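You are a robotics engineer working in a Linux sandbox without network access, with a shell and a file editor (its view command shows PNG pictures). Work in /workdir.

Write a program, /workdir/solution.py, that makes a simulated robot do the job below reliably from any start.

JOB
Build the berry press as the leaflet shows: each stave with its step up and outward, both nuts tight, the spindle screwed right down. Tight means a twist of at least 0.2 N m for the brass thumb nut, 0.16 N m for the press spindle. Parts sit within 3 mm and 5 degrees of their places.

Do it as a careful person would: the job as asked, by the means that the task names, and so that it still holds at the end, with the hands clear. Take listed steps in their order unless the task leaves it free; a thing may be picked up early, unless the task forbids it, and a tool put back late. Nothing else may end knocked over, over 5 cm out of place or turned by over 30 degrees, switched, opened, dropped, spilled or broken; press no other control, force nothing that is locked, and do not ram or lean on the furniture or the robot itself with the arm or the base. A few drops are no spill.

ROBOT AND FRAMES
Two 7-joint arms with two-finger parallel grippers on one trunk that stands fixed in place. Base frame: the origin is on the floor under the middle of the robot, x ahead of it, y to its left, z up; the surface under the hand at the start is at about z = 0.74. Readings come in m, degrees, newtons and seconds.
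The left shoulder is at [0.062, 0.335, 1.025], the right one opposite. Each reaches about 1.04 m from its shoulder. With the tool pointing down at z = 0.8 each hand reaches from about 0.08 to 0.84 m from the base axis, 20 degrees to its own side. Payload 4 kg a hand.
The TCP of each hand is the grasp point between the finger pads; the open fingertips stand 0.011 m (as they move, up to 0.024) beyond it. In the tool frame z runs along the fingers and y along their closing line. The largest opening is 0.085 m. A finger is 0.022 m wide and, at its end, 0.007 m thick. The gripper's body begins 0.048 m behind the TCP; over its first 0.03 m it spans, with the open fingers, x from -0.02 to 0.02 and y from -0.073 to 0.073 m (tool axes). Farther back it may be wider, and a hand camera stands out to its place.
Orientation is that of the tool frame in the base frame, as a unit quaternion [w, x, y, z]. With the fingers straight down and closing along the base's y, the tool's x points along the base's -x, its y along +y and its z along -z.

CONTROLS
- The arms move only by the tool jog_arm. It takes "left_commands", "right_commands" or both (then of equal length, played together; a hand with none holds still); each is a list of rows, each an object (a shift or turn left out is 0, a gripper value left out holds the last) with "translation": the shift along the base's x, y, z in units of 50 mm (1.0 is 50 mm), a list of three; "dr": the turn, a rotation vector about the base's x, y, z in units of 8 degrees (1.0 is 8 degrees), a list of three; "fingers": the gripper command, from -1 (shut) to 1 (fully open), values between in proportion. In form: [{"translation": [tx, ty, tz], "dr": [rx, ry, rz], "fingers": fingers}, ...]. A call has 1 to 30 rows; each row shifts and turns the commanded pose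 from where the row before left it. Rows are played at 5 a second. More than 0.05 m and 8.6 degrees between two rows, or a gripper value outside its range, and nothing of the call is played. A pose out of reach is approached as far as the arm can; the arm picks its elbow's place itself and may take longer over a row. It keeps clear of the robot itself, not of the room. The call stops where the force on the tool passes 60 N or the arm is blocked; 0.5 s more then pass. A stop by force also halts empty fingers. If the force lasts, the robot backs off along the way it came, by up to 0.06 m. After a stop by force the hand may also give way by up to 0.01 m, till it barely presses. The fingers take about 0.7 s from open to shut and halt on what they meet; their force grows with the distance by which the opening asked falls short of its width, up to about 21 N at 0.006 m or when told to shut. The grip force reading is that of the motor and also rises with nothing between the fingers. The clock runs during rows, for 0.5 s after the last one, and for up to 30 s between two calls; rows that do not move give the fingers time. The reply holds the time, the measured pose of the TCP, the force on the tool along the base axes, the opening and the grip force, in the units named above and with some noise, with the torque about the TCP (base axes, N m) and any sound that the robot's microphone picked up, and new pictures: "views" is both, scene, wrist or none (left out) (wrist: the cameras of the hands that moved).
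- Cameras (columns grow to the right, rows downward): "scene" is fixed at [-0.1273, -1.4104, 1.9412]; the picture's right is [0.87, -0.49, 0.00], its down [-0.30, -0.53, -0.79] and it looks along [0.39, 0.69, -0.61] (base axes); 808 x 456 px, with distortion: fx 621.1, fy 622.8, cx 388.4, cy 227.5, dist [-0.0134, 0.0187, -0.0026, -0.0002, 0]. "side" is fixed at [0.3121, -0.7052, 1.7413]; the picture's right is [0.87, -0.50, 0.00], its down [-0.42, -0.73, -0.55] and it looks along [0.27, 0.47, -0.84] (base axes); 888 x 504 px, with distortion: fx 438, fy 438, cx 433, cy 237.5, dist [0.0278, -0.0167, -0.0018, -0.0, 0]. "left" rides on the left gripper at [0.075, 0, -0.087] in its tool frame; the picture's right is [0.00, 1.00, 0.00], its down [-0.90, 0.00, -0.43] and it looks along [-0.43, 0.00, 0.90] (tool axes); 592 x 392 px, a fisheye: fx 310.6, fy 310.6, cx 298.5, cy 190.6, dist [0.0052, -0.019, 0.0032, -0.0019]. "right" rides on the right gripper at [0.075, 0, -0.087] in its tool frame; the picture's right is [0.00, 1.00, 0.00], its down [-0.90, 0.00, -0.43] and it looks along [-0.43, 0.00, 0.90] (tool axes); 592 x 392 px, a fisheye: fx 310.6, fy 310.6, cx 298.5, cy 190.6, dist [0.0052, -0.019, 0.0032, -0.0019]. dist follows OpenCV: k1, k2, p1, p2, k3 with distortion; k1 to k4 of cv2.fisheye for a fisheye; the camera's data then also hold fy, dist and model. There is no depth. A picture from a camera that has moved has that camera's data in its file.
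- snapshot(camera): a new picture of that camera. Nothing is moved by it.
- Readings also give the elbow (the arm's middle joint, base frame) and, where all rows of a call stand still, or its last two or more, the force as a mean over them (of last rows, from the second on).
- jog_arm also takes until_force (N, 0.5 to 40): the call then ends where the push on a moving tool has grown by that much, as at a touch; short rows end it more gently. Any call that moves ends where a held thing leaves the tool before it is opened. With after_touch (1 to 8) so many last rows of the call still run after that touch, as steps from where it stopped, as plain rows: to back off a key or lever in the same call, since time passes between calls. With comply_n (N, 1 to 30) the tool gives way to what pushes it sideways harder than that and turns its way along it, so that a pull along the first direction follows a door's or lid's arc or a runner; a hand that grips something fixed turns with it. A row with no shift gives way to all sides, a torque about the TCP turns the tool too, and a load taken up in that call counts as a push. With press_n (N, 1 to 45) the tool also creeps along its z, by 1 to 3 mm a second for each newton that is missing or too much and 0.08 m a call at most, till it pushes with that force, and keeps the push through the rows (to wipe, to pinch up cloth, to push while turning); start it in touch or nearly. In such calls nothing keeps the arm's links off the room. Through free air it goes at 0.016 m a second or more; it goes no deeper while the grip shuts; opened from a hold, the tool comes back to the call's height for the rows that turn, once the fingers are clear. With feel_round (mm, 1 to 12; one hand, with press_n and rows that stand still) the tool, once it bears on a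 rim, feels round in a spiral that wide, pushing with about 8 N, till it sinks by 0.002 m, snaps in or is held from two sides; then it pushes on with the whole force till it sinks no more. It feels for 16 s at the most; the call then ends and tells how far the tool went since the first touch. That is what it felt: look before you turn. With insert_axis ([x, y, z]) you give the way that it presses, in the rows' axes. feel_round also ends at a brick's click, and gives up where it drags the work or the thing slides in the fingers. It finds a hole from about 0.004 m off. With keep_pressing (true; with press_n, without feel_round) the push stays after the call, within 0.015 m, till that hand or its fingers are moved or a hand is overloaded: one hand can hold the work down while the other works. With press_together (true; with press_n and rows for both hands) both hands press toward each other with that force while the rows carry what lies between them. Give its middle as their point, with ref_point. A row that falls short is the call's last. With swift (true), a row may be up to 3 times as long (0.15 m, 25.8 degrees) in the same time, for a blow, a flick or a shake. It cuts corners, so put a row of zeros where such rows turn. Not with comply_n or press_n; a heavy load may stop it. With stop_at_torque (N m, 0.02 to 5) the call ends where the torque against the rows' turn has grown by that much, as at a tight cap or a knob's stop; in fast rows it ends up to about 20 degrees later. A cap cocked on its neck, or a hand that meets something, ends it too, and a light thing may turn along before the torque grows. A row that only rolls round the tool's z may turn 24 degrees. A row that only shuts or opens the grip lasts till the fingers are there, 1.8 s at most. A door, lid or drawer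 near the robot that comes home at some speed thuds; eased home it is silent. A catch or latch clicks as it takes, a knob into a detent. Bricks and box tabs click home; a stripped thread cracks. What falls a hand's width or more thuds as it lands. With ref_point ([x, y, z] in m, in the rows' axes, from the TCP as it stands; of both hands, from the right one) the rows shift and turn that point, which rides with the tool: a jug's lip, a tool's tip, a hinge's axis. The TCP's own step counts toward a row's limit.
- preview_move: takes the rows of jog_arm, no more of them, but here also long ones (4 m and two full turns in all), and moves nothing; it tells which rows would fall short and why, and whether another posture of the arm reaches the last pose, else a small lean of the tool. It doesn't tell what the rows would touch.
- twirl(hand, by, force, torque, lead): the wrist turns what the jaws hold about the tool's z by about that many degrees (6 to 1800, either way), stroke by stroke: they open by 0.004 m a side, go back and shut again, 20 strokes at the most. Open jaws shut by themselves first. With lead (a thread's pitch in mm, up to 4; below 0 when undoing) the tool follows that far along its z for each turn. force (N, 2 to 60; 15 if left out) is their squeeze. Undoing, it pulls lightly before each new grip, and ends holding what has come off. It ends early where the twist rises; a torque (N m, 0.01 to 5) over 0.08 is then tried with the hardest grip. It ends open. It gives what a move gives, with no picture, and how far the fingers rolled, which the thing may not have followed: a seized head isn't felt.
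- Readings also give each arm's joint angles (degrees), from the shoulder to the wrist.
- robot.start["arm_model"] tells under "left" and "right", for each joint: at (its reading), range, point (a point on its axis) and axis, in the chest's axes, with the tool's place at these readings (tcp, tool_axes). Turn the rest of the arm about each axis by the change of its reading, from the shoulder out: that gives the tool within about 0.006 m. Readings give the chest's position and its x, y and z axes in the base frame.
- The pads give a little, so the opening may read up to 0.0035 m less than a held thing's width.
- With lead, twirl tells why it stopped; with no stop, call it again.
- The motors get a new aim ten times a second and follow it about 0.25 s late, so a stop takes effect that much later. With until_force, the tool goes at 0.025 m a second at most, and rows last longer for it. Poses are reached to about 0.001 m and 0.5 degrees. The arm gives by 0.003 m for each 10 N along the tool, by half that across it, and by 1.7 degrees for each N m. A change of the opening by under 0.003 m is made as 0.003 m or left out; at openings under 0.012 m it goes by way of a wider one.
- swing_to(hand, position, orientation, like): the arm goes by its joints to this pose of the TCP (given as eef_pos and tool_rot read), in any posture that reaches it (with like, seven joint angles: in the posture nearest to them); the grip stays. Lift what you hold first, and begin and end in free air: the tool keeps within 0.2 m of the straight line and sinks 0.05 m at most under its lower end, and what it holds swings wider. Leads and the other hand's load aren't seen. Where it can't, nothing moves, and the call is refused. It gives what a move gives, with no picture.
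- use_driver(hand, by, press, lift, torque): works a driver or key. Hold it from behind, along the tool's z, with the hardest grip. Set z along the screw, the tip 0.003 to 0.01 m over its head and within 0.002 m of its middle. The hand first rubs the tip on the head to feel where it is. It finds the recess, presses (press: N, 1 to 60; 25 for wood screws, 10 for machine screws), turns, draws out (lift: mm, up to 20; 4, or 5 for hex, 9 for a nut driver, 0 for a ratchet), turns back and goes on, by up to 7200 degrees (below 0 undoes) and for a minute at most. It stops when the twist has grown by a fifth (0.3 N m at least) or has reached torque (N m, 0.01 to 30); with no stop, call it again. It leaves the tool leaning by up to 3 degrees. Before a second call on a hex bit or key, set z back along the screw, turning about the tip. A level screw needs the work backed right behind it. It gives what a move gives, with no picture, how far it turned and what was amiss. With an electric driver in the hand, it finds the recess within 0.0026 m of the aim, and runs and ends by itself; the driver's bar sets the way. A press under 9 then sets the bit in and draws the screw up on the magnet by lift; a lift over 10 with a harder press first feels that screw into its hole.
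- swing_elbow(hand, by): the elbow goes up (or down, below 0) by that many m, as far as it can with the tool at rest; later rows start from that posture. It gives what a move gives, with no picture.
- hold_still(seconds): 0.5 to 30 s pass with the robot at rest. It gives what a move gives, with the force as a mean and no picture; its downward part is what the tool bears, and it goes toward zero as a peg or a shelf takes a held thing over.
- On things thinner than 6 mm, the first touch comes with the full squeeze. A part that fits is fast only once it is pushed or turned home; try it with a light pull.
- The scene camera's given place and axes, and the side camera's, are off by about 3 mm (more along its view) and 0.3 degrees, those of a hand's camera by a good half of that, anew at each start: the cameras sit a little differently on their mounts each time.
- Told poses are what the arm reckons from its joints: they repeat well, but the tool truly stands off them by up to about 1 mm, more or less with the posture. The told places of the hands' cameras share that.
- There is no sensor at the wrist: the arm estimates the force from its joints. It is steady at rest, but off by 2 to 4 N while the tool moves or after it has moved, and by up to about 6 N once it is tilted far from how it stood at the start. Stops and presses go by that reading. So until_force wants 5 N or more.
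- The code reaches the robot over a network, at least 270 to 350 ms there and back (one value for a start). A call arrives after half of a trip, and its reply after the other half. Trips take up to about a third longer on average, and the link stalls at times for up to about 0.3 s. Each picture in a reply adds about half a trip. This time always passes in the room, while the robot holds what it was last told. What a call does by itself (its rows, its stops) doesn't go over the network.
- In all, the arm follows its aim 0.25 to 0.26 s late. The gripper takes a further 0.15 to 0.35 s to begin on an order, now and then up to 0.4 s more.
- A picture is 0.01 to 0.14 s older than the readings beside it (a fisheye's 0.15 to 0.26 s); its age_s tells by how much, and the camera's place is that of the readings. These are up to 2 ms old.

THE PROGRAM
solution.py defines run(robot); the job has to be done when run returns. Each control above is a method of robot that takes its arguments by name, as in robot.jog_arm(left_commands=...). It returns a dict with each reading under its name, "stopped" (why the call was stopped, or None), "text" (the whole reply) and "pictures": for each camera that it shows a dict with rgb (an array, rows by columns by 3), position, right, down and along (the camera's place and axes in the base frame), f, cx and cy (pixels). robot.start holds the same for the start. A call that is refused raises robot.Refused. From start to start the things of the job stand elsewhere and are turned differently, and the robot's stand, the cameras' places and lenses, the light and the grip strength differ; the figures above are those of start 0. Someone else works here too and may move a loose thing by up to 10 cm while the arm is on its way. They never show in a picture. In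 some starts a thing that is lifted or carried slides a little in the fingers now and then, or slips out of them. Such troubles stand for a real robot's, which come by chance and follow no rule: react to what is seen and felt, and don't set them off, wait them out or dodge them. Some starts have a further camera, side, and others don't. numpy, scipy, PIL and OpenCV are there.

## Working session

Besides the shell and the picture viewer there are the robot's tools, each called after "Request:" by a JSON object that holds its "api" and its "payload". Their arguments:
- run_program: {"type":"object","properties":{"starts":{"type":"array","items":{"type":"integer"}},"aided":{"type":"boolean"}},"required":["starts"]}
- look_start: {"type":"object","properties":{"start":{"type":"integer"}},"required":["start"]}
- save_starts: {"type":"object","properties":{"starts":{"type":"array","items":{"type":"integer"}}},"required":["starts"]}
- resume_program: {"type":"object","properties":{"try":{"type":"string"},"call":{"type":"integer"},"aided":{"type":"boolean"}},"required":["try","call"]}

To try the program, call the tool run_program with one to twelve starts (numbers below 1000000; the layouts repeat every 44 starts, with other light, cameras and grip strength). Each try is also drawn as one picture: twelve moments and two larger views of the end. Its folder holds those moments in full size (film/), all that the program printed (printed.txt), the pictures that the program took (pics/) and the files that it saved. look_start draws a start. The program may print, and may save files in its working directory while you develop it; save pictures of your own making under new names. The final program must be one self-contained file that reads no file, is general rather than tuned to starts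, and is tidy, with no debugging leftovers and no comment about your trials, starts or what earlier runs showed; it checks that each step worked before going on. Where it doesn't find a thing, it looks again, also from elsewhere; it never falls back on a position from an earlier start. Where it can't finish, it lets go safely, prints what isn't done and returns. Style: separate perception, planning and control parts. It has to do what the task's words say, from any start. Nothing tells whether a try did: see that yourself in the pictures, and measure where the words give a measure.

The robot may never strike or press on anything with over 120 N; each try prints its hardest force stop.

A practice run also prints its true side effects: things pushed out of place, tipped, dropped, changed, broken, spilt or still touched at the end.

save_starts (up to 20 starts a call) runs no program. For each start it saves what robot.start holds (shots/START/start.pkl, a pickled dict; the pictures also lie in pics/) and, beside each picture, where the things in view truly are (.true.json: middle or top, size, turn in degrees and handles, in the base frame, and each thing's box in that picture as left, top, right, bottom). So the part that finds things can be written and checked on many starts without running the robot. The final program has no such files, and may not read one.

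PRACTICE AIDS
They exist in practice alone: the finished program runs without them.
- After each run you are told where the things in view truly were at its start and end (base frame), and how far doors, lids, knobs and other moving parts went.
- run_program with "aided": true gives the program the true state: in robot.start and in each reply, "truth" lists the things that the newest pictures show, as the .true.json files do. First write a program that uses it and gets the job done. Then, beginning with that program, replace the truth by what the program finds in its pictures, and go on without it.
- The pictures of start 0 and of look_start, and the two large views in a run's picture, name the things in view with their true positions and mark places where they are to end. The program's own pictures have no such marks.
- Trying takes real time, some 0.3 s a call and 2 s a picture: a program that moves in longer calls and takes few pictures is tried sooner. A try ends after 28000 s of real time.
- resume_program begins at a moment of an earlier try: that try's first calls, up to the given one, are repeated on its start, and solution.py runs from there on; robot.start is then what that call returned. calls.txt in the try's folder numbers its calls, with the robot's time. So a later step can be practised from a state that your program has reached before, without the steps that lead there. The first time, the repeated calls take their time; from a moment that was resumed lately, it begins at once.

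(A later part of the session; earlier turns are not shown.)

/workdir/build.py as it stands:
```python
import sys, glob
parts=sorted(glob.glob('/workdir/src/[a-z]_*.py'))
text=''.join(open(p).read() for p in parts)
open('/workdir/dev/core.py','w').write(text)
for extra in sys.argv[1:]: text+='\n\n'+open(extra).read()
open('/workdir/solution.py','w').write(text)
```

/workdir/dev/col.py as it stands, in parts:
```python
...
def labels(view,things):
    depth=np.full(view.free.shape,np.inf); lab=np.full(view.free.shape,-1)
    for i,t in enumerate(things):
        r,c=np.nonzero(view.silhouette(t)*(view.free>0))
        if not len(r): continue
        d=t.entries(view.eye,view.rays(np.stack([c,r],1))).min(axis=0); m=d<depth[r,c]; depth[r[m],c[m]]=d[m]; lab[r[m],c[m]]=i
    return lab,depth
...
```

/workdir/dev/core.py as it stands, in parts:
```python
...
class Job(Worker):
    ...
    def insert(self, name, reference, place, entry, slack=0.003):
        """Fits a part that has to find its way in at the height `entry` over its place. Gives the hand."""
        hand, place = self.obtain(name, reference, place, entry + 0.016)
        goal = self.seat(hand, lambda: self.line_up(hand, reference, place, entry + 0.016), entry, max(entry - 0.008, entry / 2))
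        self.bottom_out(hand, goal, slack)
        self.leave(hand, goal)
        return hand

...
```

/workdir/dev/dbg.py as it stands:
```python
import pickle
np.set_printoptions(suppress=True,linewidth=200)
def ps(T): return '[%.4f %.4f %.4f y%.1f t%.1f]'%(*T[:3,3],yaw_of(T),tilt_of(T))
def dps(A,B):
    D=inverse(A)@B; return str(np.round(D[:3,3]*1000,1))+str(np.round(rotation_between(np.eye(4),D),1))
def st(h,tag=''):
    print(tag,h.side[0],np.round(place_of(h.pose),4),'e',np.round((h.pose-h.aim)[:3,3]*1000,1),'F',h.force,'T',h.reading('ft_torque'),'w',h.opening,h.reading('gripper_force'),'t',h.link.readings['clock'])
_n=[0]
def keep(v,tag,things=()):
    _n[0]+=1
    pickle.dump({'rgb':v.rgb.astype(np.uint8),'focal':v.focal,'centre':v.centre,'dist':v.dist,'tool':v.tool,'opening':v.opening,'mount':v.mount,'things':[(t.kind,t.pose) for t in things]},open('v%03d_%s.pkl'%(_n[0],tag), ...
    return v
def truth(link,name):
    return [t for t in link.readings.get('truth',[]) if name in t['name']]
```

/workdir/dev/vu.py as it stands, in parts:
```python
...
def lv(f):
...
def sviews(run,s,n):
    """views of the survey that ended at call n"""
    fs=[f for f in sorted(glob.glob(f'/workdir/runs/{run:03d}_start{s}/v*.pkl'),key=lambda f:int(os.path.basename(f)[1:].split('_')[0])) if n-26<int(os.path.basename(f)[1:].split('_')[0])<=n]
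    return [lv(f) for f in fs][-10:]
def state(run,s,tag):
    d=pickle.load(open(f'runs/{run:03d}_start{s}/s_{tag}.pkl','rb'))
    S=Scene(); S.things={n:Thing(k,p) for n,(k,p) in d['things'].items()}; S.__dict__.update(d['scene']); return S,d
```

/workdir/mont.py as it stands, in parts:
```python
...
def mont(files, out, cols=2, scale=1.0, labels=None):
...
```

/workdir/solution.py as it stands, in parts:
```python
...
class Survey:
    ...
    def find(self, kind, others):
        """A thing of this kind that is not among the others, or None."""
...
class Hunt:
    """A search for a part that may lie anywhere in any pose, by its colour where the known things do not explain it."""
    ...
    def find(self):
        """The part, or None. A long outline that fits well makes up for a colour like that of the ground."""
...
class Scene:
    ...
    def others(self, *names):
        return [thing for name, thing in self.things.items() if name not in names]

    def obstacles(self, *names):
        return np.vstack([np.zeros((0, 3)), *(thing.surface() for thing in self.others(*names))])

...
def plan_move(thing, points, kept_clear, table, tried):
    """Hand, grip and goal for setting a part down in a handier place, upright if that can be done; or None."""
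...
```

```bash
cd /workdir; sed -n 1,150p src/d_scene.py
```

```text
CELL = 0.003
CELLS = np.stack(np.meshgrid(np.arange(0.2, 1.1, CELL), np.arange(-0.9, 0.8, CELL), indexing="ij"), axis=-1)
LEVELS = (0.005, 0.011, 0.021, 0.034, 0.06, 0.09, 0.118)
HUE = {"base": "warm", "rack": "warm", "block": "warm", "stamp": "warm", "post": "warm", "stave": "warm",
       "nut": "brass", "beam": "green", "hoop": "green", "pan": "plain", "spindle": "plain", "leaflet": "paper"}
CONTRAST = {kind: {"warm": WARM, "brass": WARM, "green": GREEN}.get(hue) for kind, hue in HUE.items()}
PLAIN_SHAPES = {"base": SHAPES["base"][:1], "pan": [Tube(0.06, (0.015, 0.025))],
                "leaflet": [Box((0, 0.06), (-0.21, 0.21), (0, 0.006))]}
SEARCH_YAWS = {"base": range(0, 180, 4), "rack": range(90, 270, 4), "beam": range(0, 180, 4), "block": range(0, 90, 10),
               "leaflet": range(-40, 41, 3), "spindle": range(0, 360, 10)}
ON_TABLE = (0.004, 0.004, 0, 0, 0, 4)


def tints(view, blur):
    """Each pixel's warmth, greenness and brightness, judged against the table's own colour."""
    log = np.log(cv2.GaussianBlur(view.rgb, (0, 0), blur) + 6)
    tint = np.dstack([log[..., 0] - log[..., 2], log[..., 1] - (log[..., 0] + log[..., 2]) / 2, log.mean(axis=2)])
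    seen = tint[view.free > 0]
    return tint - np.median(seen[seen[:, 0] < np.percentile(seen[:, 0], 25)], axis=0)


def hues(view):
    """How far each pixel is of each hue."""
    warmth, green, _ = np.moveaxis(tints(view, 0.7), -1, 0)
    return {"table": (1 - ramp(warmth, 0.25, 0.35)),
            "paper": np.maximum(ramp(warmth, 0.15, 0.3), ramp(view.rgb.min(axis=2), 215, 240)),
            "warm": ramp(warmth, 0.55, 0.85),
            "brass": ramp(warmth, 0.45, 0.75) * ramp(green, 0.13, 0.25),
            "green": ramp(green, 0.08, 0.22) * (1 - ramp(warmth, 0.4, 0.6)),
            "plain": ramp(warmth, 0.2, 0.35) * (1 - ramp(warmth, 0.8, 1.0))}


@functools.lru_cache(maxsize=None)
def template(kind, yaw):
    """For each level that cuts the thing: which cells lie in it, and which in a band round it."""
    thing = Thing(kind, frame(yaw=yaw) @ REST_POSES[kind][0], PLAIN_SHAPES.get(kind))
    count = int(np.abs(thing.surface(0.02)[:, :2]).max() / CELL) + 7
    axis = CELL * np.arange(-count, count + 1)
    cuts = {}
    for level in LEVELS:
        points = np.stack(np.meshgrid(axis, axis, [level], indexing="ij"), axis=-1)[:, :, 0]
        inside = (thing.distance(points) < 0.0003).astype(np.uint8)
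        if inside.any():
            away = CELL * cv2.distanceTransform(1 - inside, cv2.DIST_L2, 5)
            hidden = (kind == "leaflet") & (points @ heading(yaw) > 0.03)
            cuts[level] = inside.astype(np.float32), ((away > 0.005) & (away < 0.015) & ~hidden).astype(np.float32)
    return cuts


class Survey:
    """Views of the whole table, in which things are found by their hue and bulk."""

    def __init__(self, views):
        self.views = views
        self.hues = [hues(view) for view in views]
        self.pixels = {level: [self._cell_pixels(view, level) for view in views] for level in LEVELS}
        self.table = self._find_table()
        self.open = [self._on_table(view) for view in views]

    @staticmethod
    def _cell_pixels(view, level):
        return view.project(np.dstack([CELLS, np.full(CELLS.shape[:2], TABLE_Z + level)])).astype(np.float32)

    def _levelled(self, images, level):
        return np.array([cv2.remap(image, pixels, None, cv2.INTER_LINEAR)
                         for image, pixels in zip(images, self.pixels[level])])

    def _find_table(self):
        """The corners of the table's top."""
        seen = self._levelled([view.free for view in self.views], LEVELS[0])
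        blue = (seen * self._levelled([hue["table"] for hue in self.hues], LEVELS[0])).sum(axis=0)
        mask = cv2.morphologyEx((blue > 0.7 * seen.sum(axis=0) + 0.1).astype(np.uint8), cv2.MORPH_OPEN, np.ones((9, 9)))
        _, labels, stats, _ = cv2.connectedComponentsWithStats(mask)
        if len(stats) < 2:
            raise Trouble("the table is not seen")
        areas = stats[1:, cv2.CC_STAT_AREA]
        cells = CELLS[np.isin(labels, 1 + np.flatnonzero(areas > 0.15 * areas.max()))]
        return cv2.boxPoints(cv2.minAreaRect(cells.astype(np.float32)))

    def _on_table(self, view):
        """1 where a pixel of the view looks at the table or at something on it."""
        rows, columns = np.indices(view.free.shape)
        places = view.on_level(np.dstack([columns, rows]), TABLE_Z)
        return view.free * (inset(self.table, places) > 0.002).astype(np.float32)

    def discount(self, thing):
        """Leaves the pixels that show this thing out of further searches."""
        for view, mask in zip(self.views, self.open):
            mask *= 1 - view.silhouette(thing)

    def _evidence(self, hue, level):
        """For each cell: whether the views show the hue there on the whole, and whether all of them do."""
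        seen = self._levelled(self.open, level)
        shown = self._levelled([hues[hue] for hues in self.hues], level)
        mean = ((seen * shown).sum(axis=0) + 0.01) / (seen.sum(axis=0) + 0.1)
        return mean, np.minimum(mean, np.where(seen > 0.9, shown, 1).min(axis=0))

    def guesses(self, kind, count=3):
        """The likeliest places of a thing of this kind, each as a score up to 1 and the thing."""
        evidence = functools.lru_cache(maxsize=None)(lambda level: self._evidence(HUE[kind], level))
        best, yaws = np.full(CELLS.shape[:2], -1.0), np.zeros(CELLS.shape[:2])
        for yaw in SEARCH_YAWS.get(kind, (0,)):
            cuts = template(kind, yaw)
            area, band_area = (sum(cut[k].sum() for cut in cuts.values()) for k in (0, 1))
            score = sum(cv2.filter2D(evidence(level)[0], -1, inside / area)
                        - cv2.filter2D(evidence(level)[1], -1, band / band_area) for level, (inside, band) in cuts.items())
            yaws[score > best] = yaw
            best = np.maximum(best, score)
        found = []
        for _ in range(count):
            cell = np.unravel_index(best.argmax(), best.shape)
            found.append((best[cell], Thing(kind, frame((*CELLS[cell], TABLE_Z), yaws[cell]) @ REST_POSES[kind][0])))
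            best[np.linalg.norm(CELLS - CELLS[cell], axis=-1) < 0.025] = -1
        return found

    def share(self, hue, points, others):
        """How much of the hue the views show at each of these points."""
        seen = np.array([view.shows(points, others) for view in self.views])
        shown = np.array([view.sample(hues[hue], view.project(points)) for view, hues in zip(self.views, self.hues)])
        return (seen * shown).sum(axis=0) / (seen.sum(axis=0) + 0.1)

    def fitted(self, thing, others):
        return fit_outline(thing, self.views, ON_TABLE, others, CONTRAST[thing.kind], (4, 3, 2), frame(place_of(thing.pose)))

    def turned_right(self, thing, others):
        """Settles what a thing's bulk leaves open: where the pan's spout and the base's close pins point."""
        if thing.kind == "pan":
            spout = sum(self.share("plain", apply(thing.pose, ring(r, 0.014, 180)), others) for r in (0.078, 0.085, 0.092))
            return thing.pose @ frame(yaw=2 * np.argmax(sum(np.roll(spout, k) for k in range(-2, 3))))
        if thing.kind == "base":
            pins = [(x, y, BASE_TOP + z) for x, y in PINS for z in (0.004, 0.008)]
            return max(thing.pose, thing.pose @ frame(yaw=180), key=lambda pose: self.share("brass", apply(pose, pins), others).sum())
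        return thing.pose

    def confirms(self, thing, others):
        """Whether the thing is still where it is thought to be."""
        fit = self.fitted(thing, others)
        return fit.good(0.35) and gap(fit.pose, thing.pose) < 0.006

    def find(self, kind, others):
        """A thing of this kind that is not among the others, or None."""
        best, best_merit = None, 0.9
        for score, guess in self.guesses(kind):
            if score > 0.25 and score + 1 > best_merit:
                fit = self.fitted(guess, others)
                if fit.count >= 12 and score + fit.support > best_merit:
                    best, best_merit = guess.at(fit.pose), score + fit.support
        if best is not None and kind in ("base", "pan", "rack"):
```

```bash
cd /workdir
python3 build.py; python3 dev/lint.py; cd dev; PYTHONPATH=$PYTHONPATH:. python3 - <<'EOF'
from vu import *
def allviews(run,s,a,b):
    fs=sorted(glob.glob(f'/workdir/runs/{run:03d}_start{s}/v*.pkl'),key=lambda f:int(os.path.basename(f)[1:].split('_')[0]))
    return [lv(f) for f in fs if a<int(os.path.basename(f)[1:].split('_')[0])<=b]
S,d=state(72,109,'r2')
for b in (337,347):
    vs=allviews(72,109,302,b); r=Hunt(vs,'stave',S.others('stave 6'),S.table).find(); print(len(vs),r and ps(r.pose))
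p=plan_move(r,S.obstacles('stave 6'),np.zeros((0,3)),S.table,[]); print(p and (p[0],ps(p[2])))
EOF
cd ..; grep -c "log(\|pickle" solution.py; head -30 solution.py
```

```text
unused globals []
unread attributes []
unused local discount ['mask']
13 [0.5129 -0.1217 0.7740 y-173.9 t90.0]
16 [0.5129 -0.1218 0.7740 y-173.8 t90.0]
('right', '[0.3233 -0.7941 0.7460 y176.6 t90.0]')
3
"""Builds the berry press shown on the leaflet.

The file has five parts: geometry (frames, solids, the parts' shapes), perception,
planning, control, and the job's steps. Lengths are in m, angles in degrees, and
poses are 4 x 4 matrices in the base frame.
"""
import contextlib
import copy
import functools
import itertools
import math

import cv2
import numpy as np
from scipy.optimize import least_squares
from scipy.spatial import cKDTree
from scipy.spatial.transform import Rotation

# =====================================================================================
# Geometry
# =====================================================================================

UP = np.array([0.0, 0.0, 1.0])


class Trouble(Exception):
    """A step did not work out."""


class NoWay(Trouble):
```

Request:
{"api": "run_program", "payload": {"starts": [115,116,117,118,119,132,133,134,135,136,137,138]}}

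```text
start 115: the program ran to its end; ended at 2103 s after 852 calls; force stops 0; side effects: none; picture: runs/073_start115/film.png
truly, at the start (base frame, m): press base middle [0.7, -0.124, 0.836], turned 93.0 degrees; juice pan middle [0.675, 0.122, 0.755], turned -93.0 degrees; basket stave middle [0.719, -0.328, 0.792], turned -117.0 degrees; basket stave middle [0.699, -0.366, 0.792], turned -117.0 degrees; basket stave middle [0.68, -0.403, 0.792], turned -117.0 degrees; basket stave middle [0.661, -0.44, 0.792], turned -117.0 degrees; basket stave middle [0.641, -0.478, 0.792], turned -117.0 degrees; basket stave middle [0.765, -0.352, 0.792], turned -117.0 degrees; basket stave middle [0.745, -0.39, 0.792], turned -117.0 degrees; basket stave middle [0.726, -0.427, 0.792], turned -117.0 degrees; basket stave middle [0.707, -0.464, 0.792], turned -117.0 degrees; basket stave middle [0.687, -0.502, 0.792], turned -117.0 degrees; green hoop middle [0.803, 0.332, 0.748], turned -55.0 degrees; press stamp middle [0.474, 0.233, 0.788], turned -94.0 degrees; press post middle [0.466, 0.052, 0.802], turned -30.0 degrees; press post middle [0.536, 0.379, 0.802], turned -168.0 degrees
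truly, at the end (base frame, m): press base middle [0.48, 0.001, 0.836], turned 93.0 degrees; juice pan middle [0.496, 0.002, 0.783], turned 93.0 degrees; basket stave middle [0.496, -0.041, 0.819], turned 21.0 degrees; basket stave middle [0.445, -0.028, 0.819], turned -51.0 degrees; basket stave middle [0.435, -0.002, 0.819], turned -87.0 degrees; basket stave middle [0.443, 0.024, 0.819], turned -123.0 degrees; basket stave middle [0.463, 0.041, 0.819], turned -159.0 degrees; basket stave middle [0.491, 0.043, 0.819], turned 165.0 degrees; basket stave middle [0.514, 0.028, 0.819], turned 129.0 degrees; basket stave middle [0.523, 0.004, 0.819], turned 93.0 degrees; basket stave middle [0.516, -0.023, 0.819], turned 58.0 degrees; basket stave middle [0.468, -0.042, 0.819], turned -15.0 degrees; green hoop middle [0.48, 0.001, 0.855], turned -169.0 degrees; press stamp middle [0.48, 0.001, 0.838], turned -96.0 degrees; press post middle [0.484, -0.099, 0.83], turned -55.0 degrees; press post middle [0.475, 0.101, 0.83], turned 175.0 degrees
The press is built.

start 116: the program ran to its end; ended at 2323 s after 963 calls; force stops 0; side effects: none; picture: runs/073_start116/film.png
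truly, at the start (base frame, m): press base middle [0.56, 0.053, 0.836], turned -79.0 degrees; juice pan middle [0.556, 0.304, 0.755], turned 95.0 degrees; basket stave middle [0.591, -0.173, 0.792], turned -87.0 degrees; basket stave middle [0.594, -0.215, 0.792], turned -87.0 degrees; basket stave middle [0.596, -0.257, 0.792], turned -87.0 degrees; basket stave middle [0.599, -0.299, 0.792], turned -87.0 degrees; basket stave middle [0.601, -0.341, 0.792], turned -87.0 degrees; basket stave middle [0.643, -0.17, 0.792], turned -87.0 degrees; basket stave middle [0.646, -0.212, 0.792], turned -87.0 degrees; basket stave middle [0.648, -0.254, 0.792], turned -87.0 degrees; basket stave middle [0.651, -0.296, 0.792], turned -87.0 degrees; basket stave middle [0.653, -0.338, 0.792], turned -87.0 degrees; green hoop middle [0.518, 0.462, 0.748], turned -74.0 degrees; press stamp middle [0.364, 0.336, 0.788], turned -91.0 degrees; press post middle [0.619, 0.505, 0.802], turned 90.0 degrees; press post middle [0.429, 0.255, 0.802], turned -61.0 degrees
truly, at the end (base frame, m): press base middle [0.472, 0.021, 0.836], turned -79.0 degrees; juice pan middle [0.455, 0.018, 0.783], turned -80.0 degrees; basket stave middle [0.478, 0.064, 0.819], turned 172.0 degrees; basket stave middle [0.502, 0.052, 0.819], turned 136.0 degrees; basket stave middle [0.511, 0.001, 0.819], turned 63.0 degrees; basket stave middle [0.492, -0.018, 0.819], turned 28.0 degrees; basket stave middle [0.514, 0.028, 0.819], turned 100.0 degrees; basket stave middle [0.465, -0.023, 0.819], turned -8.0 degrees; basket stave middle [0.441, -0.011, 0.819], turned -44.0 degrees; basket stave middle [0.432, 0.04, 0.819], turned -116.0 degrees; basket stave middle [0.451, 0.06, 0.819], turned -152.0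 degrees; basket stave middle [0.428, 0.013, 0.819], turned -80.0 degrees; green hoop middle [0.472, 0.022, 0.855], turned -130.0 degrees; press stamp middle [0.471, 0.021, 0.838], turned -136.0 degrees; press post middle [0.452, 0.119, 0.83], turned 47.0 degrees; press post middle [0.491, -0.077, 0.83], turned -140.0 degrees
Trouble: the right hand stopped in row 3 (right hand): the held thing left the tool; the commanded pose is now the measured one.
Trouble: the stamp is not seen where it was.
The press is built.

start 117: the program ran to its end; ended at 2391 s after 944 calls; force stops 0; side effects: none; picture: runs/073_start117/film.png
truly, at the start (base frame, m): press base middle [0.645, -0.038, 0.836], turned -104.0 degrees; juice pan middle [0.582, 0.222, 0.755], turned 116.0 degrees; basket stave middle [0.643, -0.291, 0.792], turned -91.0 degrees; basket stave middle [0.642, -0.333, 0.792], turned -91.0 degrees; basket stave middle [0.641, -0.375, 0.792], turned -91.0 degrees; basket stave middle [0.641, -0.417, 0.792], turned -91.0 degrees; basket stave middle [0.64, -0.459, 0.792], turned -91.0 degrees; basket stave middle [0.695, -0.292, 0.792], turned -91.0 degrees; basket stave middle [0.694, -0.334, 0.792], turned -91.0 degrees; basket stave middle [0.693, -0.376, 0.792], turned -91.0 degrees; basket stave middle [0.693, -0.418, 0.792], turned -91.0 degrees; basket stave middle [0.692, -0.46, 0.792], turned -91.0 degrees; green hoop middle [0.636, 0.388, 0.748], turned 178.0 degrees; press stamp middle [0.408, 0.105, 0.788], turned -152.0 degrees; press post middle [0.495, 0.358, 0.802], turned -106.0 degrees; press post middle [0.478, 0.453, 0.802], turned 142.0 degrees
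truly, at the end (base frame, m): press base middle [0.491, -0.06, 0.836], turned -134.0 degrees; juice pan middle [0.479, -0.048, 0.783], turned -134.0 degrees; basket stave middle [0.522, -0.09, 0.819], turned 46.0 degrees; basket stave middle [0.472, -0.099, 0.819], turned -26.0 degrees; basket stave middle [0.499, -0.103, 0.819], turned 10.0 degrees; basket stave middle [0.534, -0.066, 0.819], turned 82.0 degrees; basket stave middle [0.529, -0.039, 0.819], turned 118.0 degrees; basket stave middle [0.459, -0.029, 0.819], turned -134.0 degrees; basket stave middle [0.51, -0.02, 0.819], turned 154.0 degrees; basket stave middle [0.483, -0.017, 0.819], turned -170.0 degrees; basket stave middle [0.447, -0.054, 0.819], turned -98.0 degrees; basket stave middle [0.452, -0.081, 0.819], turned -62.0 degrees; green hoop middle [0.49, -0.061, 0.855], turned 126.0 degrees; press stamp middle [0.491, -0.06, 0.838], turned -170.0 degrees; press post middle [0.421, -0.132, 0.83], turned -157.0 degrees; press post middle [0.559, 0.013, 0.83], turned 23.0 degrees
Trouble: the right hand stopped in row 10 (right hand): the held thing left the tool; the commanded pose is now the measured one.
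Trouble: the left hand stopped in row 4 (left hand): the held thing left the tool; the commanded pose is now the measured one.
The press is built.

start 118: the program ran to its end; ended at 2281 s after 919 calls; force stops 0; side effects: none; picture: runs/073_start118/film.png
truly, at the start (base frame, m): press base middle [0.682, -0.121, 0.836], turned -110.0 degrees; juice pan middle [0.663, 0.122, 0.755], turned -87.0 degrees; basket stave middle [0.695, -0.34, 0.792], turned -93.0 degrees; basket stave middle [0.693, -0.382, 0.792], turned -93.0 degrees; basket stave middle [0.691, -0.424, 0.792], turned -93.0 degrees; basket stave middle [0.689, -0.466, 0.792], turned -93.0 degrees; basket stave middle [0.687, -0.507, 0.792], turned -93.0 degrees; basket stave middle [0.747, -0.342, 0.792], turned -93.0 degrees; basket stave middle [0.745, -0.384, 0.792], turned -93.0 degrees; basket stave middle [0.743, -0.426, 0.792], turned -93.0 degrees; basket stave middle [0.741, -0.468, 0.792], turned -93.0 degrees; basket stave middle [0.739, -0.51, 0.792], turned -93.0 degrees; green hoop middle [0.465, 0.374, 0.748], turned 170.0 degrees; press stamp middle [0.666, 0.279, 0.788], turned 71.0 degrees; press post middle [0.515, 0.194, 0.802], turned -102.0 degrees; press post middle [0.481, 0.264, 0.802], turned 12.0 degrees
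truly, at the end (base frame, m): press base middle [0.489, 0.021, 0.836], turned -80.0 degrees; juice pan middle [0.473, 0.018, 0.783], turned -80.0 degrees; basket stave middle [0.529, 0.002, 0.819], turned 64.0 degrees; basket stave middle [0.51, -0.017, 0.819], turned 28.0 degrees; basket stave middle [0.533, 0.028, 0.819], turned 100.0 degrees; basket stave middle [0.519, 0.052, 0.819], turned 136.0 degrees; basket stave middle [0.496, 0.064, 0.819], turned 172.0 degrees; basket stave middle [0.45, 0.041, 0.819], turned -116.0 degrees; basket stave middle [0.469, 0.06, 0.819], turned -152.0 degrees; basket stave middle [0.446, 0.014, 0.819], turned -80.0 degrees; basket stave middle [0.459, -0.011, 0.819], turned -44.0 degrees; basket stave middle [0.483, -0.023, 0.819], turned -9.0 degrees; green hoop middle [0.489, 0.022, 0.855], turned 150.0 degrees; press stamp middle [0.489, 0.021, 0.838], turned 18.0 degrees; press post middle [0.471, 0.12, 0.83], turned -132.0 degrees; press post middle [0.506, -0.078, 0.83], turned -73.0 degrees
Trouble: the spindle is not seen in the fingers.
The press is built.

start 119: the program ran to its end; ended at 2268 s after 922 calls; force stops 0; side effects: none; picture: runs/073_start119/film.png
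truly, at the start (base frame, m): press base middle [0.566, 0.01, 0.836], turned -89.0 degrees; juice pan middle [0.405, 0.399, 0.755], turned -148.0 degrees; basket stave middle [0.552, -0.196, 0.792], turned -83.0 degrees; basket stave middle [0.557, -0.238, 0.792], turned -83.0 degrees; basket stave middle [0.562, -0.28, 0.792], turned -83.0 degrees; basket stave middle [0.567, -0.322, 0.792], turned -83.0 degrees; basket stave middle [0.572, -0.363, 0.792], turned -83.0 degrees; basket stave middle [0.604, -0.19, 0.792], turned -83.0 degrees; basket stave middle [0.609, -0.232, 0.792], turned -83.0 degrees; basket stave middle [0.613, -0.274, 0.792], turned -83.0 degrees; basket stave middle [0.618, -0.316, 0.792], turned -83.0 degrees; basket stave middle [0.623, -0.357, 0.792], turned -83.0 degrees; green hoop middle [0.667, 0.373, 0.748], turned 85.0 degrees; press stamp middle [0.363, 0.011, 0.788], turned 100.0 degrees; press post middle [0.559, 0.227, 0.802], turned -153.0 degrees; press post middle [0.396, 0.139, 0.802], turned -92.0 degrees
truly, at the end (base frame, m): press base middle [0.469, 0.0, 0.836], turned -89.0 degrees; juice pan middle [0.453, 0.0, 0.783], turned -90.0 degrees; basket stave middle [0.505, 0.026, 0.819], turned 125.0 degrees; basket stave middle [0.505, -0.025, 0.819], turned 54.0 degrees; basket stave middle [0.483, -0.041, 0.819], turned 18.0 degrees; basket stave middle [0.513, 0.0, 0.819], turned 90.0 degrees; basket stave middle [0.483, 0.042, 0.819], turned 162.0 degrees; basket stave middle [0.434, -0.025, 0.819], turned -54.0 degrees; basket stave middle [0.434, 0.026, 0.819], turned -126.0 degrees; basket stave middle [0.456, 0.042, 0.819], turned -162.0 degrees; basket stave middle [0.425, 0.001, 0.819], turned -90.0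 degrees; basket stave middle [0.455, -0.042, 0.819], turned -18.0 degrees; green hoop middle [0.468, 0.001, 0.855], turned 56.0 degrees; press stamp middle [0.469, 0.001, 0.838], turned 135.0 degrees; press post middle [0.468, 0.1, 0.83], turned 173.0 degrees; press post middle [0.471, -0.1, 0.83], turned -126.0 degrees
The press is built.

start 132: the program ran to its end; ended at 2112 s after 864 calls; force stops 0; side effects: none; picture: runs/073_start132/film.png
truly, at the start (base frame, m): press base middle [0.694, -0.103, 0.836], turned -90.0 degrees; juice pan middle [0.614, 0.151, 0.755], turned -87.0 degrees; basket stave middle [0.602, -0.279, 0.792], turned -90.0 degrees; basket stave middle [0.602, -0.321, 0.792], turned -90.0 degrees; basket stave middle [0.602, -0.363, 0.792], turned -90.0 degrees; basket stave middle [0.602, -0.405, 0.792], turned -90.0 degrees; basket stave middle [0.602, -0.447, 0.792], turned -90.0 degrees; basket stave middle [0.654, -0.279, 0.792], turned -90.0 degrees; basket stave middle [0.654, -0.321, 0.792], turned -90.0 degrees; basket stave middle [0.654, -0.363, 0.792], turned -90.0 degrees; basket stave middle [0.654, -0.405, 0.792], turned -90.0 degrees; basket stave middle [0.654, -0.447, 0.792], turned -90.0 degrees; green hoop middle [0.887, 0.249, 0.748], turned -174.0 degrees; press stamp middle [0.466, 0.092, 0.788], turned 159.0 degrees; press post middle [0.462, -0.045, 0.802], turned -164.0 degrees; press post middle [0.452, 0.262, 0.802], turned 46.0 degrees
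truly, at the end (base frame, m): press base middle [0.471, -0.019, 0.836], turned -90.0 degrees; juice pan middle [0.456, -0.019, 0.783], turned -90.0 degrees; basket stave middle [0.516, -0.02, 0.819], turned 90.0 degrees; basket stave middle [0.485, -0.061, 0.819], turned 18.0 degrees; basket stave middle [0.507, -0.045, 0.819], turned 54.0 degrees; basket stave middle [0.508, 0.007, 0.819], turned 126.0 degrees; basket stave middle [0.486, 0.022, 0.819], turned 162.0 degrees; basket stave middle [0.428, -0.019, 0.819], turned -90.0 degrees; basket stave middle [0.459, 0.022, 0.819], turned -162.0 degrees; basket stave middle [0.436, 0.006, 0.819], turned -126.0 degrees; basket stave middle [0.436, -0.045, 0.819], turned -54.0 degrees; basket stave middle [0.459, -0.061, 0.819], turned -18.0 degrees; green hoop middle [0.472, -0.019, 0.855], turned 95.0 degrees; press stamp middle [0.471, -0.018, 0.838], turned 157.0 degrees; press post middle [0.472, 0.081, 0.83], turned -104.0 degrees; press post middle [0.47, -0.119, 0.83], turned -37.0 degrees
The press is built.

start 133: the program ran to its end; ended at 2187 s after 893 calls; force stops 0; side effects: none; picture: runs/073_start133/film.png
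truly, at the start (base frame, m): press base middle [0.6, 0.014, 0.836], turned -91.0 degrees; juice pan middle [0.574, 0.225, 0.755], turned -90.0 degrees; basket stave middle [0.558, -0.251, 0.792], turned -90.0 degrees; basket stave middle [0.558, -0.293, 0.792], turned -90.0 degrees; basket stave middle [0.558, -0.335, 0.792], turned -90.0 degrees; basket stave middle [0.558, -0.377, 0.792], turned -90.0 degrees; basket stave middle [0.557, -0.419, 0.792], turned -90.0 degrees; basket stave middle [0.61, -0.251, 0.792], turned -90.0 degrees; basket stave middle [0.61, -0.293, 0.792], turned -90.0 degrees; basket stave middle [0.61, -0.335, 0.792], turned -90.0 degrees; basket stave middle [0.61, -0.377, 0.792], turned -90.0 degrees; basket stave middle [0.609, -0.419, 0.792], turned -90.0 degrees; green hoop middle [0.561, 0.377, 0.748], turned -157.0 degrees; press stamp middle [0.429, 0.306, 0.788], turned -1.0 degrees; press post middle [0.338, 0.405, 0.802], turned -90.0 degrees; press post middle [0.382, 0.177, 0.802], turned -108.0 degrees
truly, at the end (base frame, m): press base middle [0.471, 0.0, 0.836], turned -91.0 degrees; juice pan middle [0.455, 0.0, 0.783], turned -91.0 degrees; basket stave middle [0.507, 0.024, 0.819], turned 124.0 degrees; basket stave middle [0.506, -0.027, 0.819], turned 52.0 degrees; basket stave middle [0.484, -0.043, 0.819], turned 16.0 degrees; basket stave middle [0.515, -0.002, 0.819], turned 89.0 degrees; basket stave middle [0.486, 0.041, 0.819], turned 160.0 degrees; basket stave middle [0.435, -0.026, 0.819], turned -56.0 degrees; basket stave middle [0.436, 0.026, 0.819], turned -128.0 degrees; basket stave middle [0.459, 0.042, 0.819], turned -164.0 degrees; basket stave middle [0.427, 0.001, 0.819], turned -92.0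 degrees; basket stave middle [0.457, -0.043, 0.819], turned -20.0 degrees; green hoop middle [0.471, -0.001, 0.855], turned 171.0 degrees; press stamp middle [0.471, -0.001, 0.838], turned -32.0 degrees; press post middle [0.469, -0.101, 0.83], turned -156.0 degrees; press post middle [0.473, 0.1, 0.83], turned -100.0 degrees
The press is built.

start 134: the program ran to its end; ended at 2085 s after 813 calls; force stops 0; side effects: none; picture: runs/073_start134/film.png
truly, at the start (base frame, m): press base middle [0.616, 0.006, 0.836], turned -95.0 degrees; juice pan middle [0.658, 0.254, 0.755], turned -78.0 degrees; basket stave middle [0.571, -0.18, 0.792], turned -88.0 degrees; basket stave middle [0.573, -0.222, 0.792], turned -88.0 degrees; basket stave middle [0.575, -0.264, 0.792], turned -88.0 degrees; basket stave middle [0.577, -0.306, 0.792], turned -88.0 degrees; basket stave middle [0.578, -0.348, 0.792], turned -88.0 degrees; basket stave middle [0.623, -0.178, 0.792], turned -88.0 degrees; basket stave middle [0.625, -0.22, 0.792], turned -88.0 degrees; basket stave middle [0.627, -0.262, 0.792], turned -88.0 degrees; basket stave middle [0.629, -0.304, 0.792], turned -88.0 degrees; basket stave middle [0.63, -0.346, 0.792], turned -88.0 degrees; green hoop middle [0.7, 0.45, 0.748], turned -144.0 degrees; press stamp middle [0.45, 0.349, 0.788], turned -135.0 degrees; press post middle [0.452, 0.49, 0.802], turned 146.0 degrees; press post middle [0.598, 0.475, 0.802], turned -95.0 degrees
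truly, at the end (base frame, m): press base middle [0.451, 0.041, 0.836], turned -79.0 degrees; juice pan middle [0.435, 0.039, 0.783], turned -79.0 degrees; basket stave middle [0.457, 0.085, 0.819], turned 173.0 degrees; basket stave middle [0.481, 0.073, 0.819], turned 135.0 degrees; basket stave middle [0.494, 0.05, 0.819], turned 101.0 degrees; basket stave middle [0.472, 0.003, 0.819], turned 29.0 degrees; basket stave middle [0.49, 0.023, 0.819], turned 64.0 degrees; basket stave middle [0.446, -0.002, 0.819], turned -7.0 degrees; basket stave middle [0.421, 0.01, 0.819], turned -43.0 degrees; basket stave middle [0.407, 0.034, 0.819], turned -79.0 degrees; basket stave middle [0.43, 0.08, 0.819], turned -151.0 degrees; basket stave middle [0.411, 0.061, 0.819], turned -115.0 degrees; green hoop middle [0.451, 0.041, 0.855], turned 168.0 degrees; press stamp middle [0.451, 0.042, 0.838], turned 174.0 degrees; press post middle [0.469, -0.057, 0.83], turned 64.0 degrees; press post middle [0.433, 0.139, 0.83], turned -137.0 degrees
The press is built.

start 135: the program ran to its end; ended at 2100 s after 855 calls; force stops 0; side effects: none; picture: runs/073_start135/film.png
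truly, at the start (base frame, m): press base middle [0.681, -0.037, 0.836], turned -89.0 degrees; juice pan middle [0.691, 0.207, 0.755], turned -94.0 degrees; basket stave middle [0.727, -0.24, 0.792], turned -120.0 degrees; basket stave middle [0.705, -0.276, 0.792], turned -120.0 degrees; basket stave middle [0.684, -0.313, 0.792], turned -120.0 degrees; basket stave middle [0.663, -0.349, 0.792], turned -120.0 degrees; basket stave middle [0.642, -0.385, 0.792], turned -120.0 degrees; basket stave middle [0.772, -0.267, 0.792], turned -120.0 degrees; basket stave middle [0.75, -0.303, 0.792], turned -120.0 degrees; basket stave middle [0.729, -0.339, 0.792], turned -120.0 degrees; basket stave middle [0.708, -0.375, 0.792], turned -120.0 degrees; basket stave middle [0.686, -0.411, 0.792], turned -120.0 degrees; green hoop middle [0.738, 0.393, 0.748], turned -81.0 degrees; press stamp middle [0.455, 0.146, 0.788], turned 3.0 degrees; press post middle [0.499, 0.349, 0.802], turned 20.0 degrees; press post middle [0.563, 0.166, 0.802], turned 78.0 degrees
truly, at the end (base frame, m): press base middle [0.48, 0.001, 0.836], turned -89.0 degrees; juice pan middle [0.463, 0.001, 0.783], turned -90.0 degrees; basket stave middle [0.435, 0.001, 0.819], turned -90.0 degrees; basket stave middle [0.493, 0.043, 0.819], turned 162.0 degrees; basket stave middle [0.523, 0.001, 0.819], turned 90.0 degrees; basket stave middle [0.515, -0.024, 0.819], turned 54.0 degrees; basket stave middle [0.493, -0.041, 0.819], turned 18.0 degrees; basket stave middle [0.466, -0.041, 0.819], turned -18.0 degrees; basket stave middle [0.444, -0.025, 0.819], turned -54.0 degrees; basket stave middle [0.444, 0.027, 0.819], turned -126.0 degrees; basket stave middle [0.466, 0.043, 0.819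], turned -162.0 degrees; basket stave middle [0.515, 0.027, 0.819], turned 126.0 degrees; green hoop middle [0.48, 0.001, 0.855], turned -77.0 degrees; press stamp middle [0.48, 0.002, 0.838], turned -30.0 degrees; press post middle [0.481, -0.099, 0.83], turned -65.0 degrees; press post middle [0.478, 0.1, 0.83], turned 83.0 degrees
The press is built.

start 136: the program ran to its end; ended at 2075 s after 823 calls; force stops 0; side effects: none; picture: runs/073_start136/film.png
truly, at the start (base frame, m): press base middle [0.571, -0.156, 0.836], turned -6.0 degrees; juice pan middle [0.595, 0.104, 0.755], turned -142.0 degrees; basket stave middle [0.566, -0.338, 0.792], turned -83.0 degrees; basket stave middle [0.572, -0.379, 0.792], turned -83.0 degrees; basket stave middle [0.577, -0.421, 0.792], turned -83.0 degrees; basket stave middle [0.582, -0.463, 0.792], turned -83.0 degrees; basket stave middle [0.588, -0.504, 0.792], turned -83.0 degrees; basket stave middle [0.618, -0.331, 0.792], turned -83.0 degrees; basket stave middle [0.623, -0.373, 0.792], turned -83.0 degrees; basket stave middle [0.629, -0.414, 0.792], turned -83.0 degrees; basket stave middle [0.634, -0.456, 0.792], turned -83.0 degrees; basket stave middle [0.639, -0.497, 0.792], turned -83.0 degrees; green hoop middle [0.534, 0.313, 0.748], turned 41.0 degrees; press stamp middle [0.367, 0.056, 0.788], turned 119.0 degrees; press post middle [0.356, 0.212, 0.802], turned 100.0 degrees; press post middle [0.397, 0.272, 0.802], turned -153.0 degrees
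truly, at the end (base frame, m): press base middle [0.44, -0.08, 0.836], turned 24.0 degrees; juice pan middle [0.447, -0.094, 0.783], turned 24.0 degrees; basket stave middle [0.472, -0.05, 0.819], turned 132.0 degrees; basket stave middle [0.449, -0.037, 0.819], turned 168.0 degrees; basket stave middle [0.423, -0.039, 0.819], turned -156.0 degrees; basket stave middle [0.402, -0.057, 0.819], turned -120.0 degrees; basket stave middle [0.396, -0.084, 0.819], turned -84.0 degrees; basket stave middle [0.407, -0.109, 0.819], turned -47.0 degrees; basket stave middle [0.431, -0.123, 0.819], turned -12.0 degrees; basket stave middle [0.458, -0.12, 0.819], turned 24.0 degrees; basket stave middle [0.478, -0.101, 0.819], turned 60.0 degrees; basket stave middle [0.484, -0.075, 0.819], turned 96.0 degrees; green hoop middle [0.44, -0.079, 0.855], turned 10.0 degrees; press stamp middle [0.44, -0.08, 0.838], turned 110.0 degrees; press post middle [0.531, -0.039, 0.83], turned 1.0 degrees; press post middle [0.348, -0.12, 0.83], turned 171.0 degrees
The press is built.

start 137: the program ran to its end; ended at 2696 s after 1164 calls; force stops 0; side effects: none; picture: runs/073_start137/film.png
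truly, at the start (base frame, m): press base middle [0.576, 0.033, 0.836], turned -92.0 degrees; juice pan middle [0.543, 0.297, 0.755], turned -95.0 degrees; basket stave middle [0.564, -0.144, 0.792], turned -96.0 degrees; basket stave middle [0.559, -0.186, 0.792], turned -96.0 degrees; basket stave middle [0.555, -0.228, 0.792], turned -96.0 degrees; basket stave middle [0.55, -0.269, 0.792], turned -96.0 degrees; basket stave middle [0.546, -0.311, 0.792], turned -96.0 degrees; basket stave middle [0.616, -0.15, 0.792], turned -96.0 degrees; basket stave middle [0.611, -0.192, 0.792], turned -96.0 degrees; basket stave middle [0.607, -0.233, 0.792], turned -96.0 degrees; basket stave middle [0.602, -0.275, 0.792], turned -96.0 degrees; basket stave middle [0.597, -0.317, 0.792], turned -96.0 degrees; green hoop middle [0.598, 0.473, 0.748], turned 63.0 degrees; press stamp middle [0.378, 0.372, 0.788], turned -66.0 degrees; press post middle [0.424, 0.212, 0.802], turned -5.0 degrees; press post middle [0.414, 0.455, 0.802], turned 87.0 degrees
truly, at the end (base frame, m): press base middle [0.43, 0.04, 0.836], turned -91.0 degrees; juice pan middle [0.414, 0.041, 0.783], turned -91.0 degrees; basket stave middle [0.445, 0.082, 0.819], turned 161.0 degrees; basket stave middle [0.467, 0.065, 0.819], turned 125.0 degrees; basket stave middle [0.474, 0.04, 0.819], turned 89.0 degrees; basket stave middle [0.465, 0.014, 0.819], turned 53.0 degrees; basket stave middle [0.443, -0.002, 0.819], turned 17.0 degrees; basket stave middle [0.416, -0.001, 0.819], turned -19.0 degrees; basket stave middle [0.394, 0.015, 0.819], turned -55.0 degrees; basket stave middle [0.386, 0.041, 0.819], turned -91.0 degrees; basket stave middle [0.395, 0.067, 0.819], turned -127.0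 degrees; basket stave middle [0.418, 0.082, 0.819], turned -163.0 degrees; green hoop middle [0.43, 0.04, 0.855], turned 19.0 degrees; press stamp middle [0.43, 0.04, 0.838], turned -94.0 degrees; press post middle [0.433, 0.14, 0.83], turned 11.0 degrees; press post middle [0.427, -0.06, 0.83], turned 6.0 degrees
Trouble: the left hand stopped in row 8 (left hand): the held thing left the tool; the commanded pose is now the measured one.
Trouble: the left hand stopped in row 4 (left hand): the held thing left the tool; the commanded pose is now the measured one.
Trouble: the beam does not go all the way down.
Trouble: the left hand falls short of its aim.
The press is built.

start 138: the program ran to its end; ended at 2076 s after 840 calls; force stops 0; side effects: none; picture: runs/073_start138/film.png
truly, at the start (base frame, m): press base middle [0.601, -0.04, 0.836], turned -85.0 degrees; juice pan middle [0.619, 0.194, 0.755], turned -85.0 degrees; basket stave middle [0.589, -0.281, 0.792], turned -101.0 degrees; basket stave middle [0.581, -0.322, 0.792], turned -101.0 degrees; basket stave middle [0.572, -0.363, 0.792], turned -101.0 degrees; basket stave middle [0.564, -0.404, 0.792], turned -101.0 degrees; basket stave middle [0.556, -0.446, 0.792], turned -101.0 degrees; basket stave middle [0.64, -0.291, 0.792], turned -101.0 degrees; basket stave middle [0.632, -0.332, 0.792], turned -101.0 degrees; basket stave middle [0.623, -0.374, 0.792], turned -101.0 degrees; basket stave middle [0.615, -0.415, 0.792], turned -101.0 degrees; basket stave middle [0.607, -0.456, 0.792], turned -101.0 degrees; green hoop middle [0.426, 0.401, 0.748], turned 94.0 degrees; press stamp middle [0.362, 0.205, 0.788], turned 84.0 degrees; press post middle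 [0.449, 0.216, 0.802], turned 70.0 degrees; press post middle [0.604, 0.333, 0.802], turned -33.0 degrees
truly, at the end (base frame, m): press base middle [0.461, 0.0, 0.836], turned -84.0 degrees; juice pan middle [0.445, -0.002, 0.783], turned -84.0 degrees; basket stave middle [0.471, 0.043, 0.819], turned 168.0 degrees; basket stave middle [0.494, 0.029, 0.819], turned 132.0 degrees; basket stave middle [0.505, 0.005, 0.819], turned 96.0 degrees; basket stave middle [0.5, -0.022, 0.819], turned 60.0 degrees; basket stave middle [0.48, -0.04, 0.819], turned 24.0 degrees; basket stave middle [0.453, -0.043, 0.819], turned -12.0 degrees; basket stave middle [0.428, -0.029, 0.819], turned -48.0 degrees; basket stave middle [0.418, -0.004, 0.819], turned -84.0 degrees; basket stave middle [0.424, 0.022, 0.819], turned -120.0 degrees; basket stave middle [0.444, 0.04, 0.819], turned -156.0 degrees; green hoop middle [0.461, 0.0, 0.855], turned 42.0 degrees; press stamp middle [0.461, 0.0, 0.838], turned 54.0 degrees; press post middle [0.471, -0.1, 0.83], turned 14.0 degrees; press post middle [0.452, 0.1, 0.83], turned -55.0 degrees
The press is built.
```

```bash
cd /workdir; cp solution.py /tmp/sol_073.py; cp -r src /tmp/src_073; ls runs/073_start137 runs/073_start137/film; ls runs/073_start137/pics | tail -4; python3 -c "
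from PIL import Image
print(Image.open('runs/073_start137/film.png').size)"
```

```text
runs/073_start137:
calls.txt
film
film.png
pics
printed.txt
solution.py

runs/073_start137/film:
00_0s.png
01_57s.png
02_126s.png
03_258s.png
04_400s.png
05_610s.png
06_842s.png
07_1039s.png
08_1283s.png
09_1761s.png
10_2283s.png
11_2696s.png
988_right.json
988_right.png
994_right.json
994_right.png
(1280, 1000)
```

View /workdir/runs/073_start137/film.png

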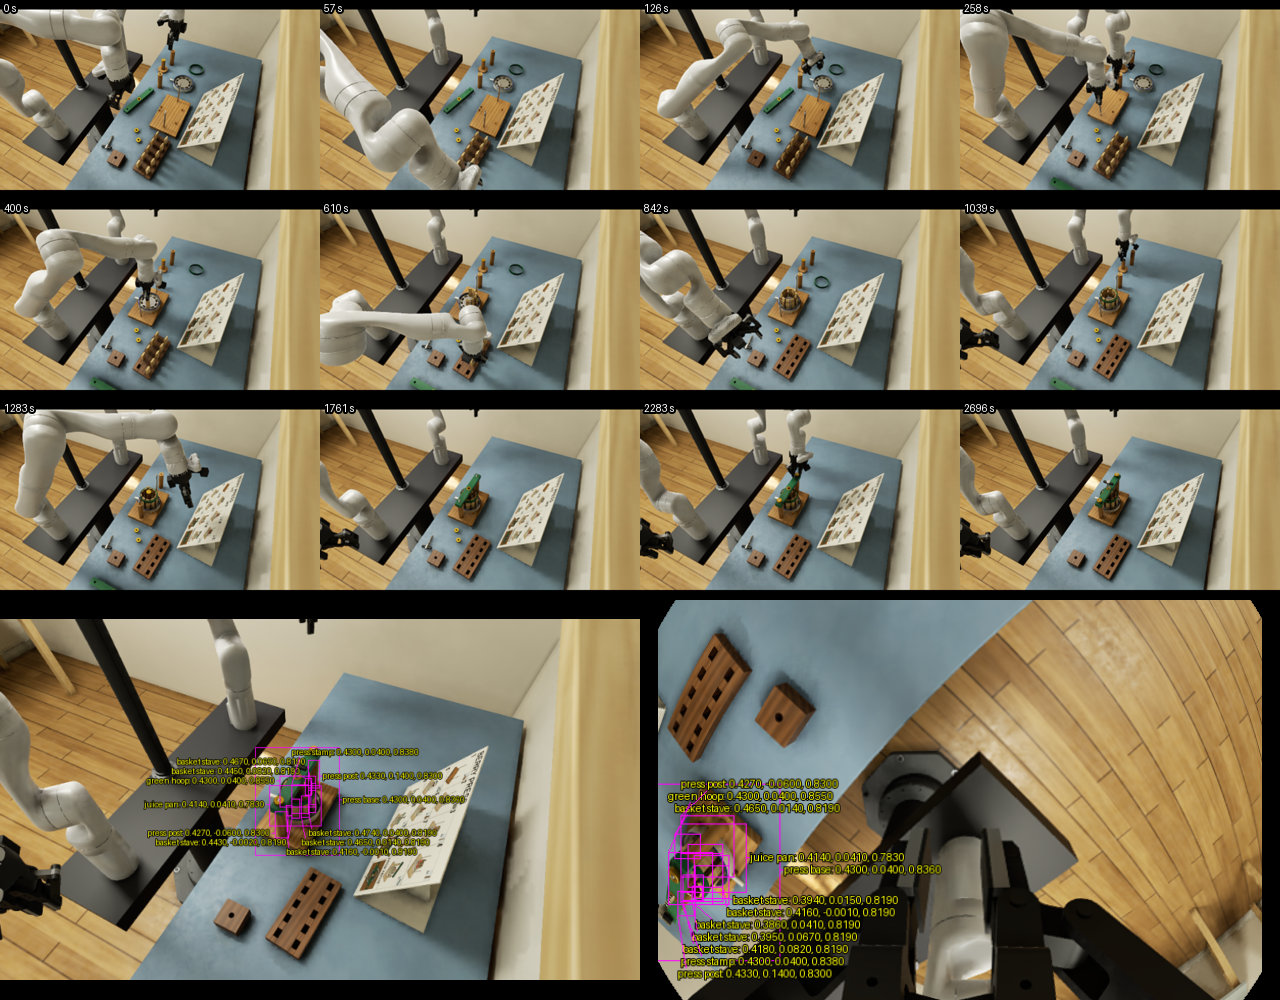

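```bash
cd /workdir; cat > dev/ends.py <<'EOF'
"""ends.py RUN: last close picture of each try + how its twirls ended"""
import sys,glob,os,cv2,json,numpy as np
sys.path.insert(0,'/workdir/dev'); from mont import mont
run=int(sys.argv[1]); ims=[]; labels=[]
for d in sorted(glob.glob(f'/workdir/runs/{run:03d}_start*'),key=lambda d:int(d.split('start')[1])):
    fs=sorted(glob.glob(d+'/pics/*.png'),key=lambda f:int(os.path.basename(f).split('_')[0]))
    im=cv2.imread(fs[-1]); ims.append(cv2.resize(im[20:330,100:500],None,fx=0.8,fy=0.8,interpolation=cv2.INTER_AREA)); labels.append(d.split('start')[1])
mont(ims,'/workdir/v/a.png',4,1.0,labels)
EOF
python3 dev/ends.py 73; grep -n twirl runs/073_start137/calls.txt | head -12 | cut -c1-200; tail -3 runs/073_start137/calls.txt | cut -c1-200
```

```text
921:921 1940.1 s twirl
926:926 2013.1 s twirl
932:932 2045.9 s twirl
938:938 2066.4 s twirl
946:946 2083.2 s twirl
987:987 2213.8 s twirl
995:995 2283.5 s twirl
1002:1002 2314.2 s twirl
1010:1010 2359.9 s twirl
1018:1018 2375.3 s twirl
1162 2688.0 s jog_arm
1163 2694.6 s swing_to
1164 2695.6 s jog_arm
```

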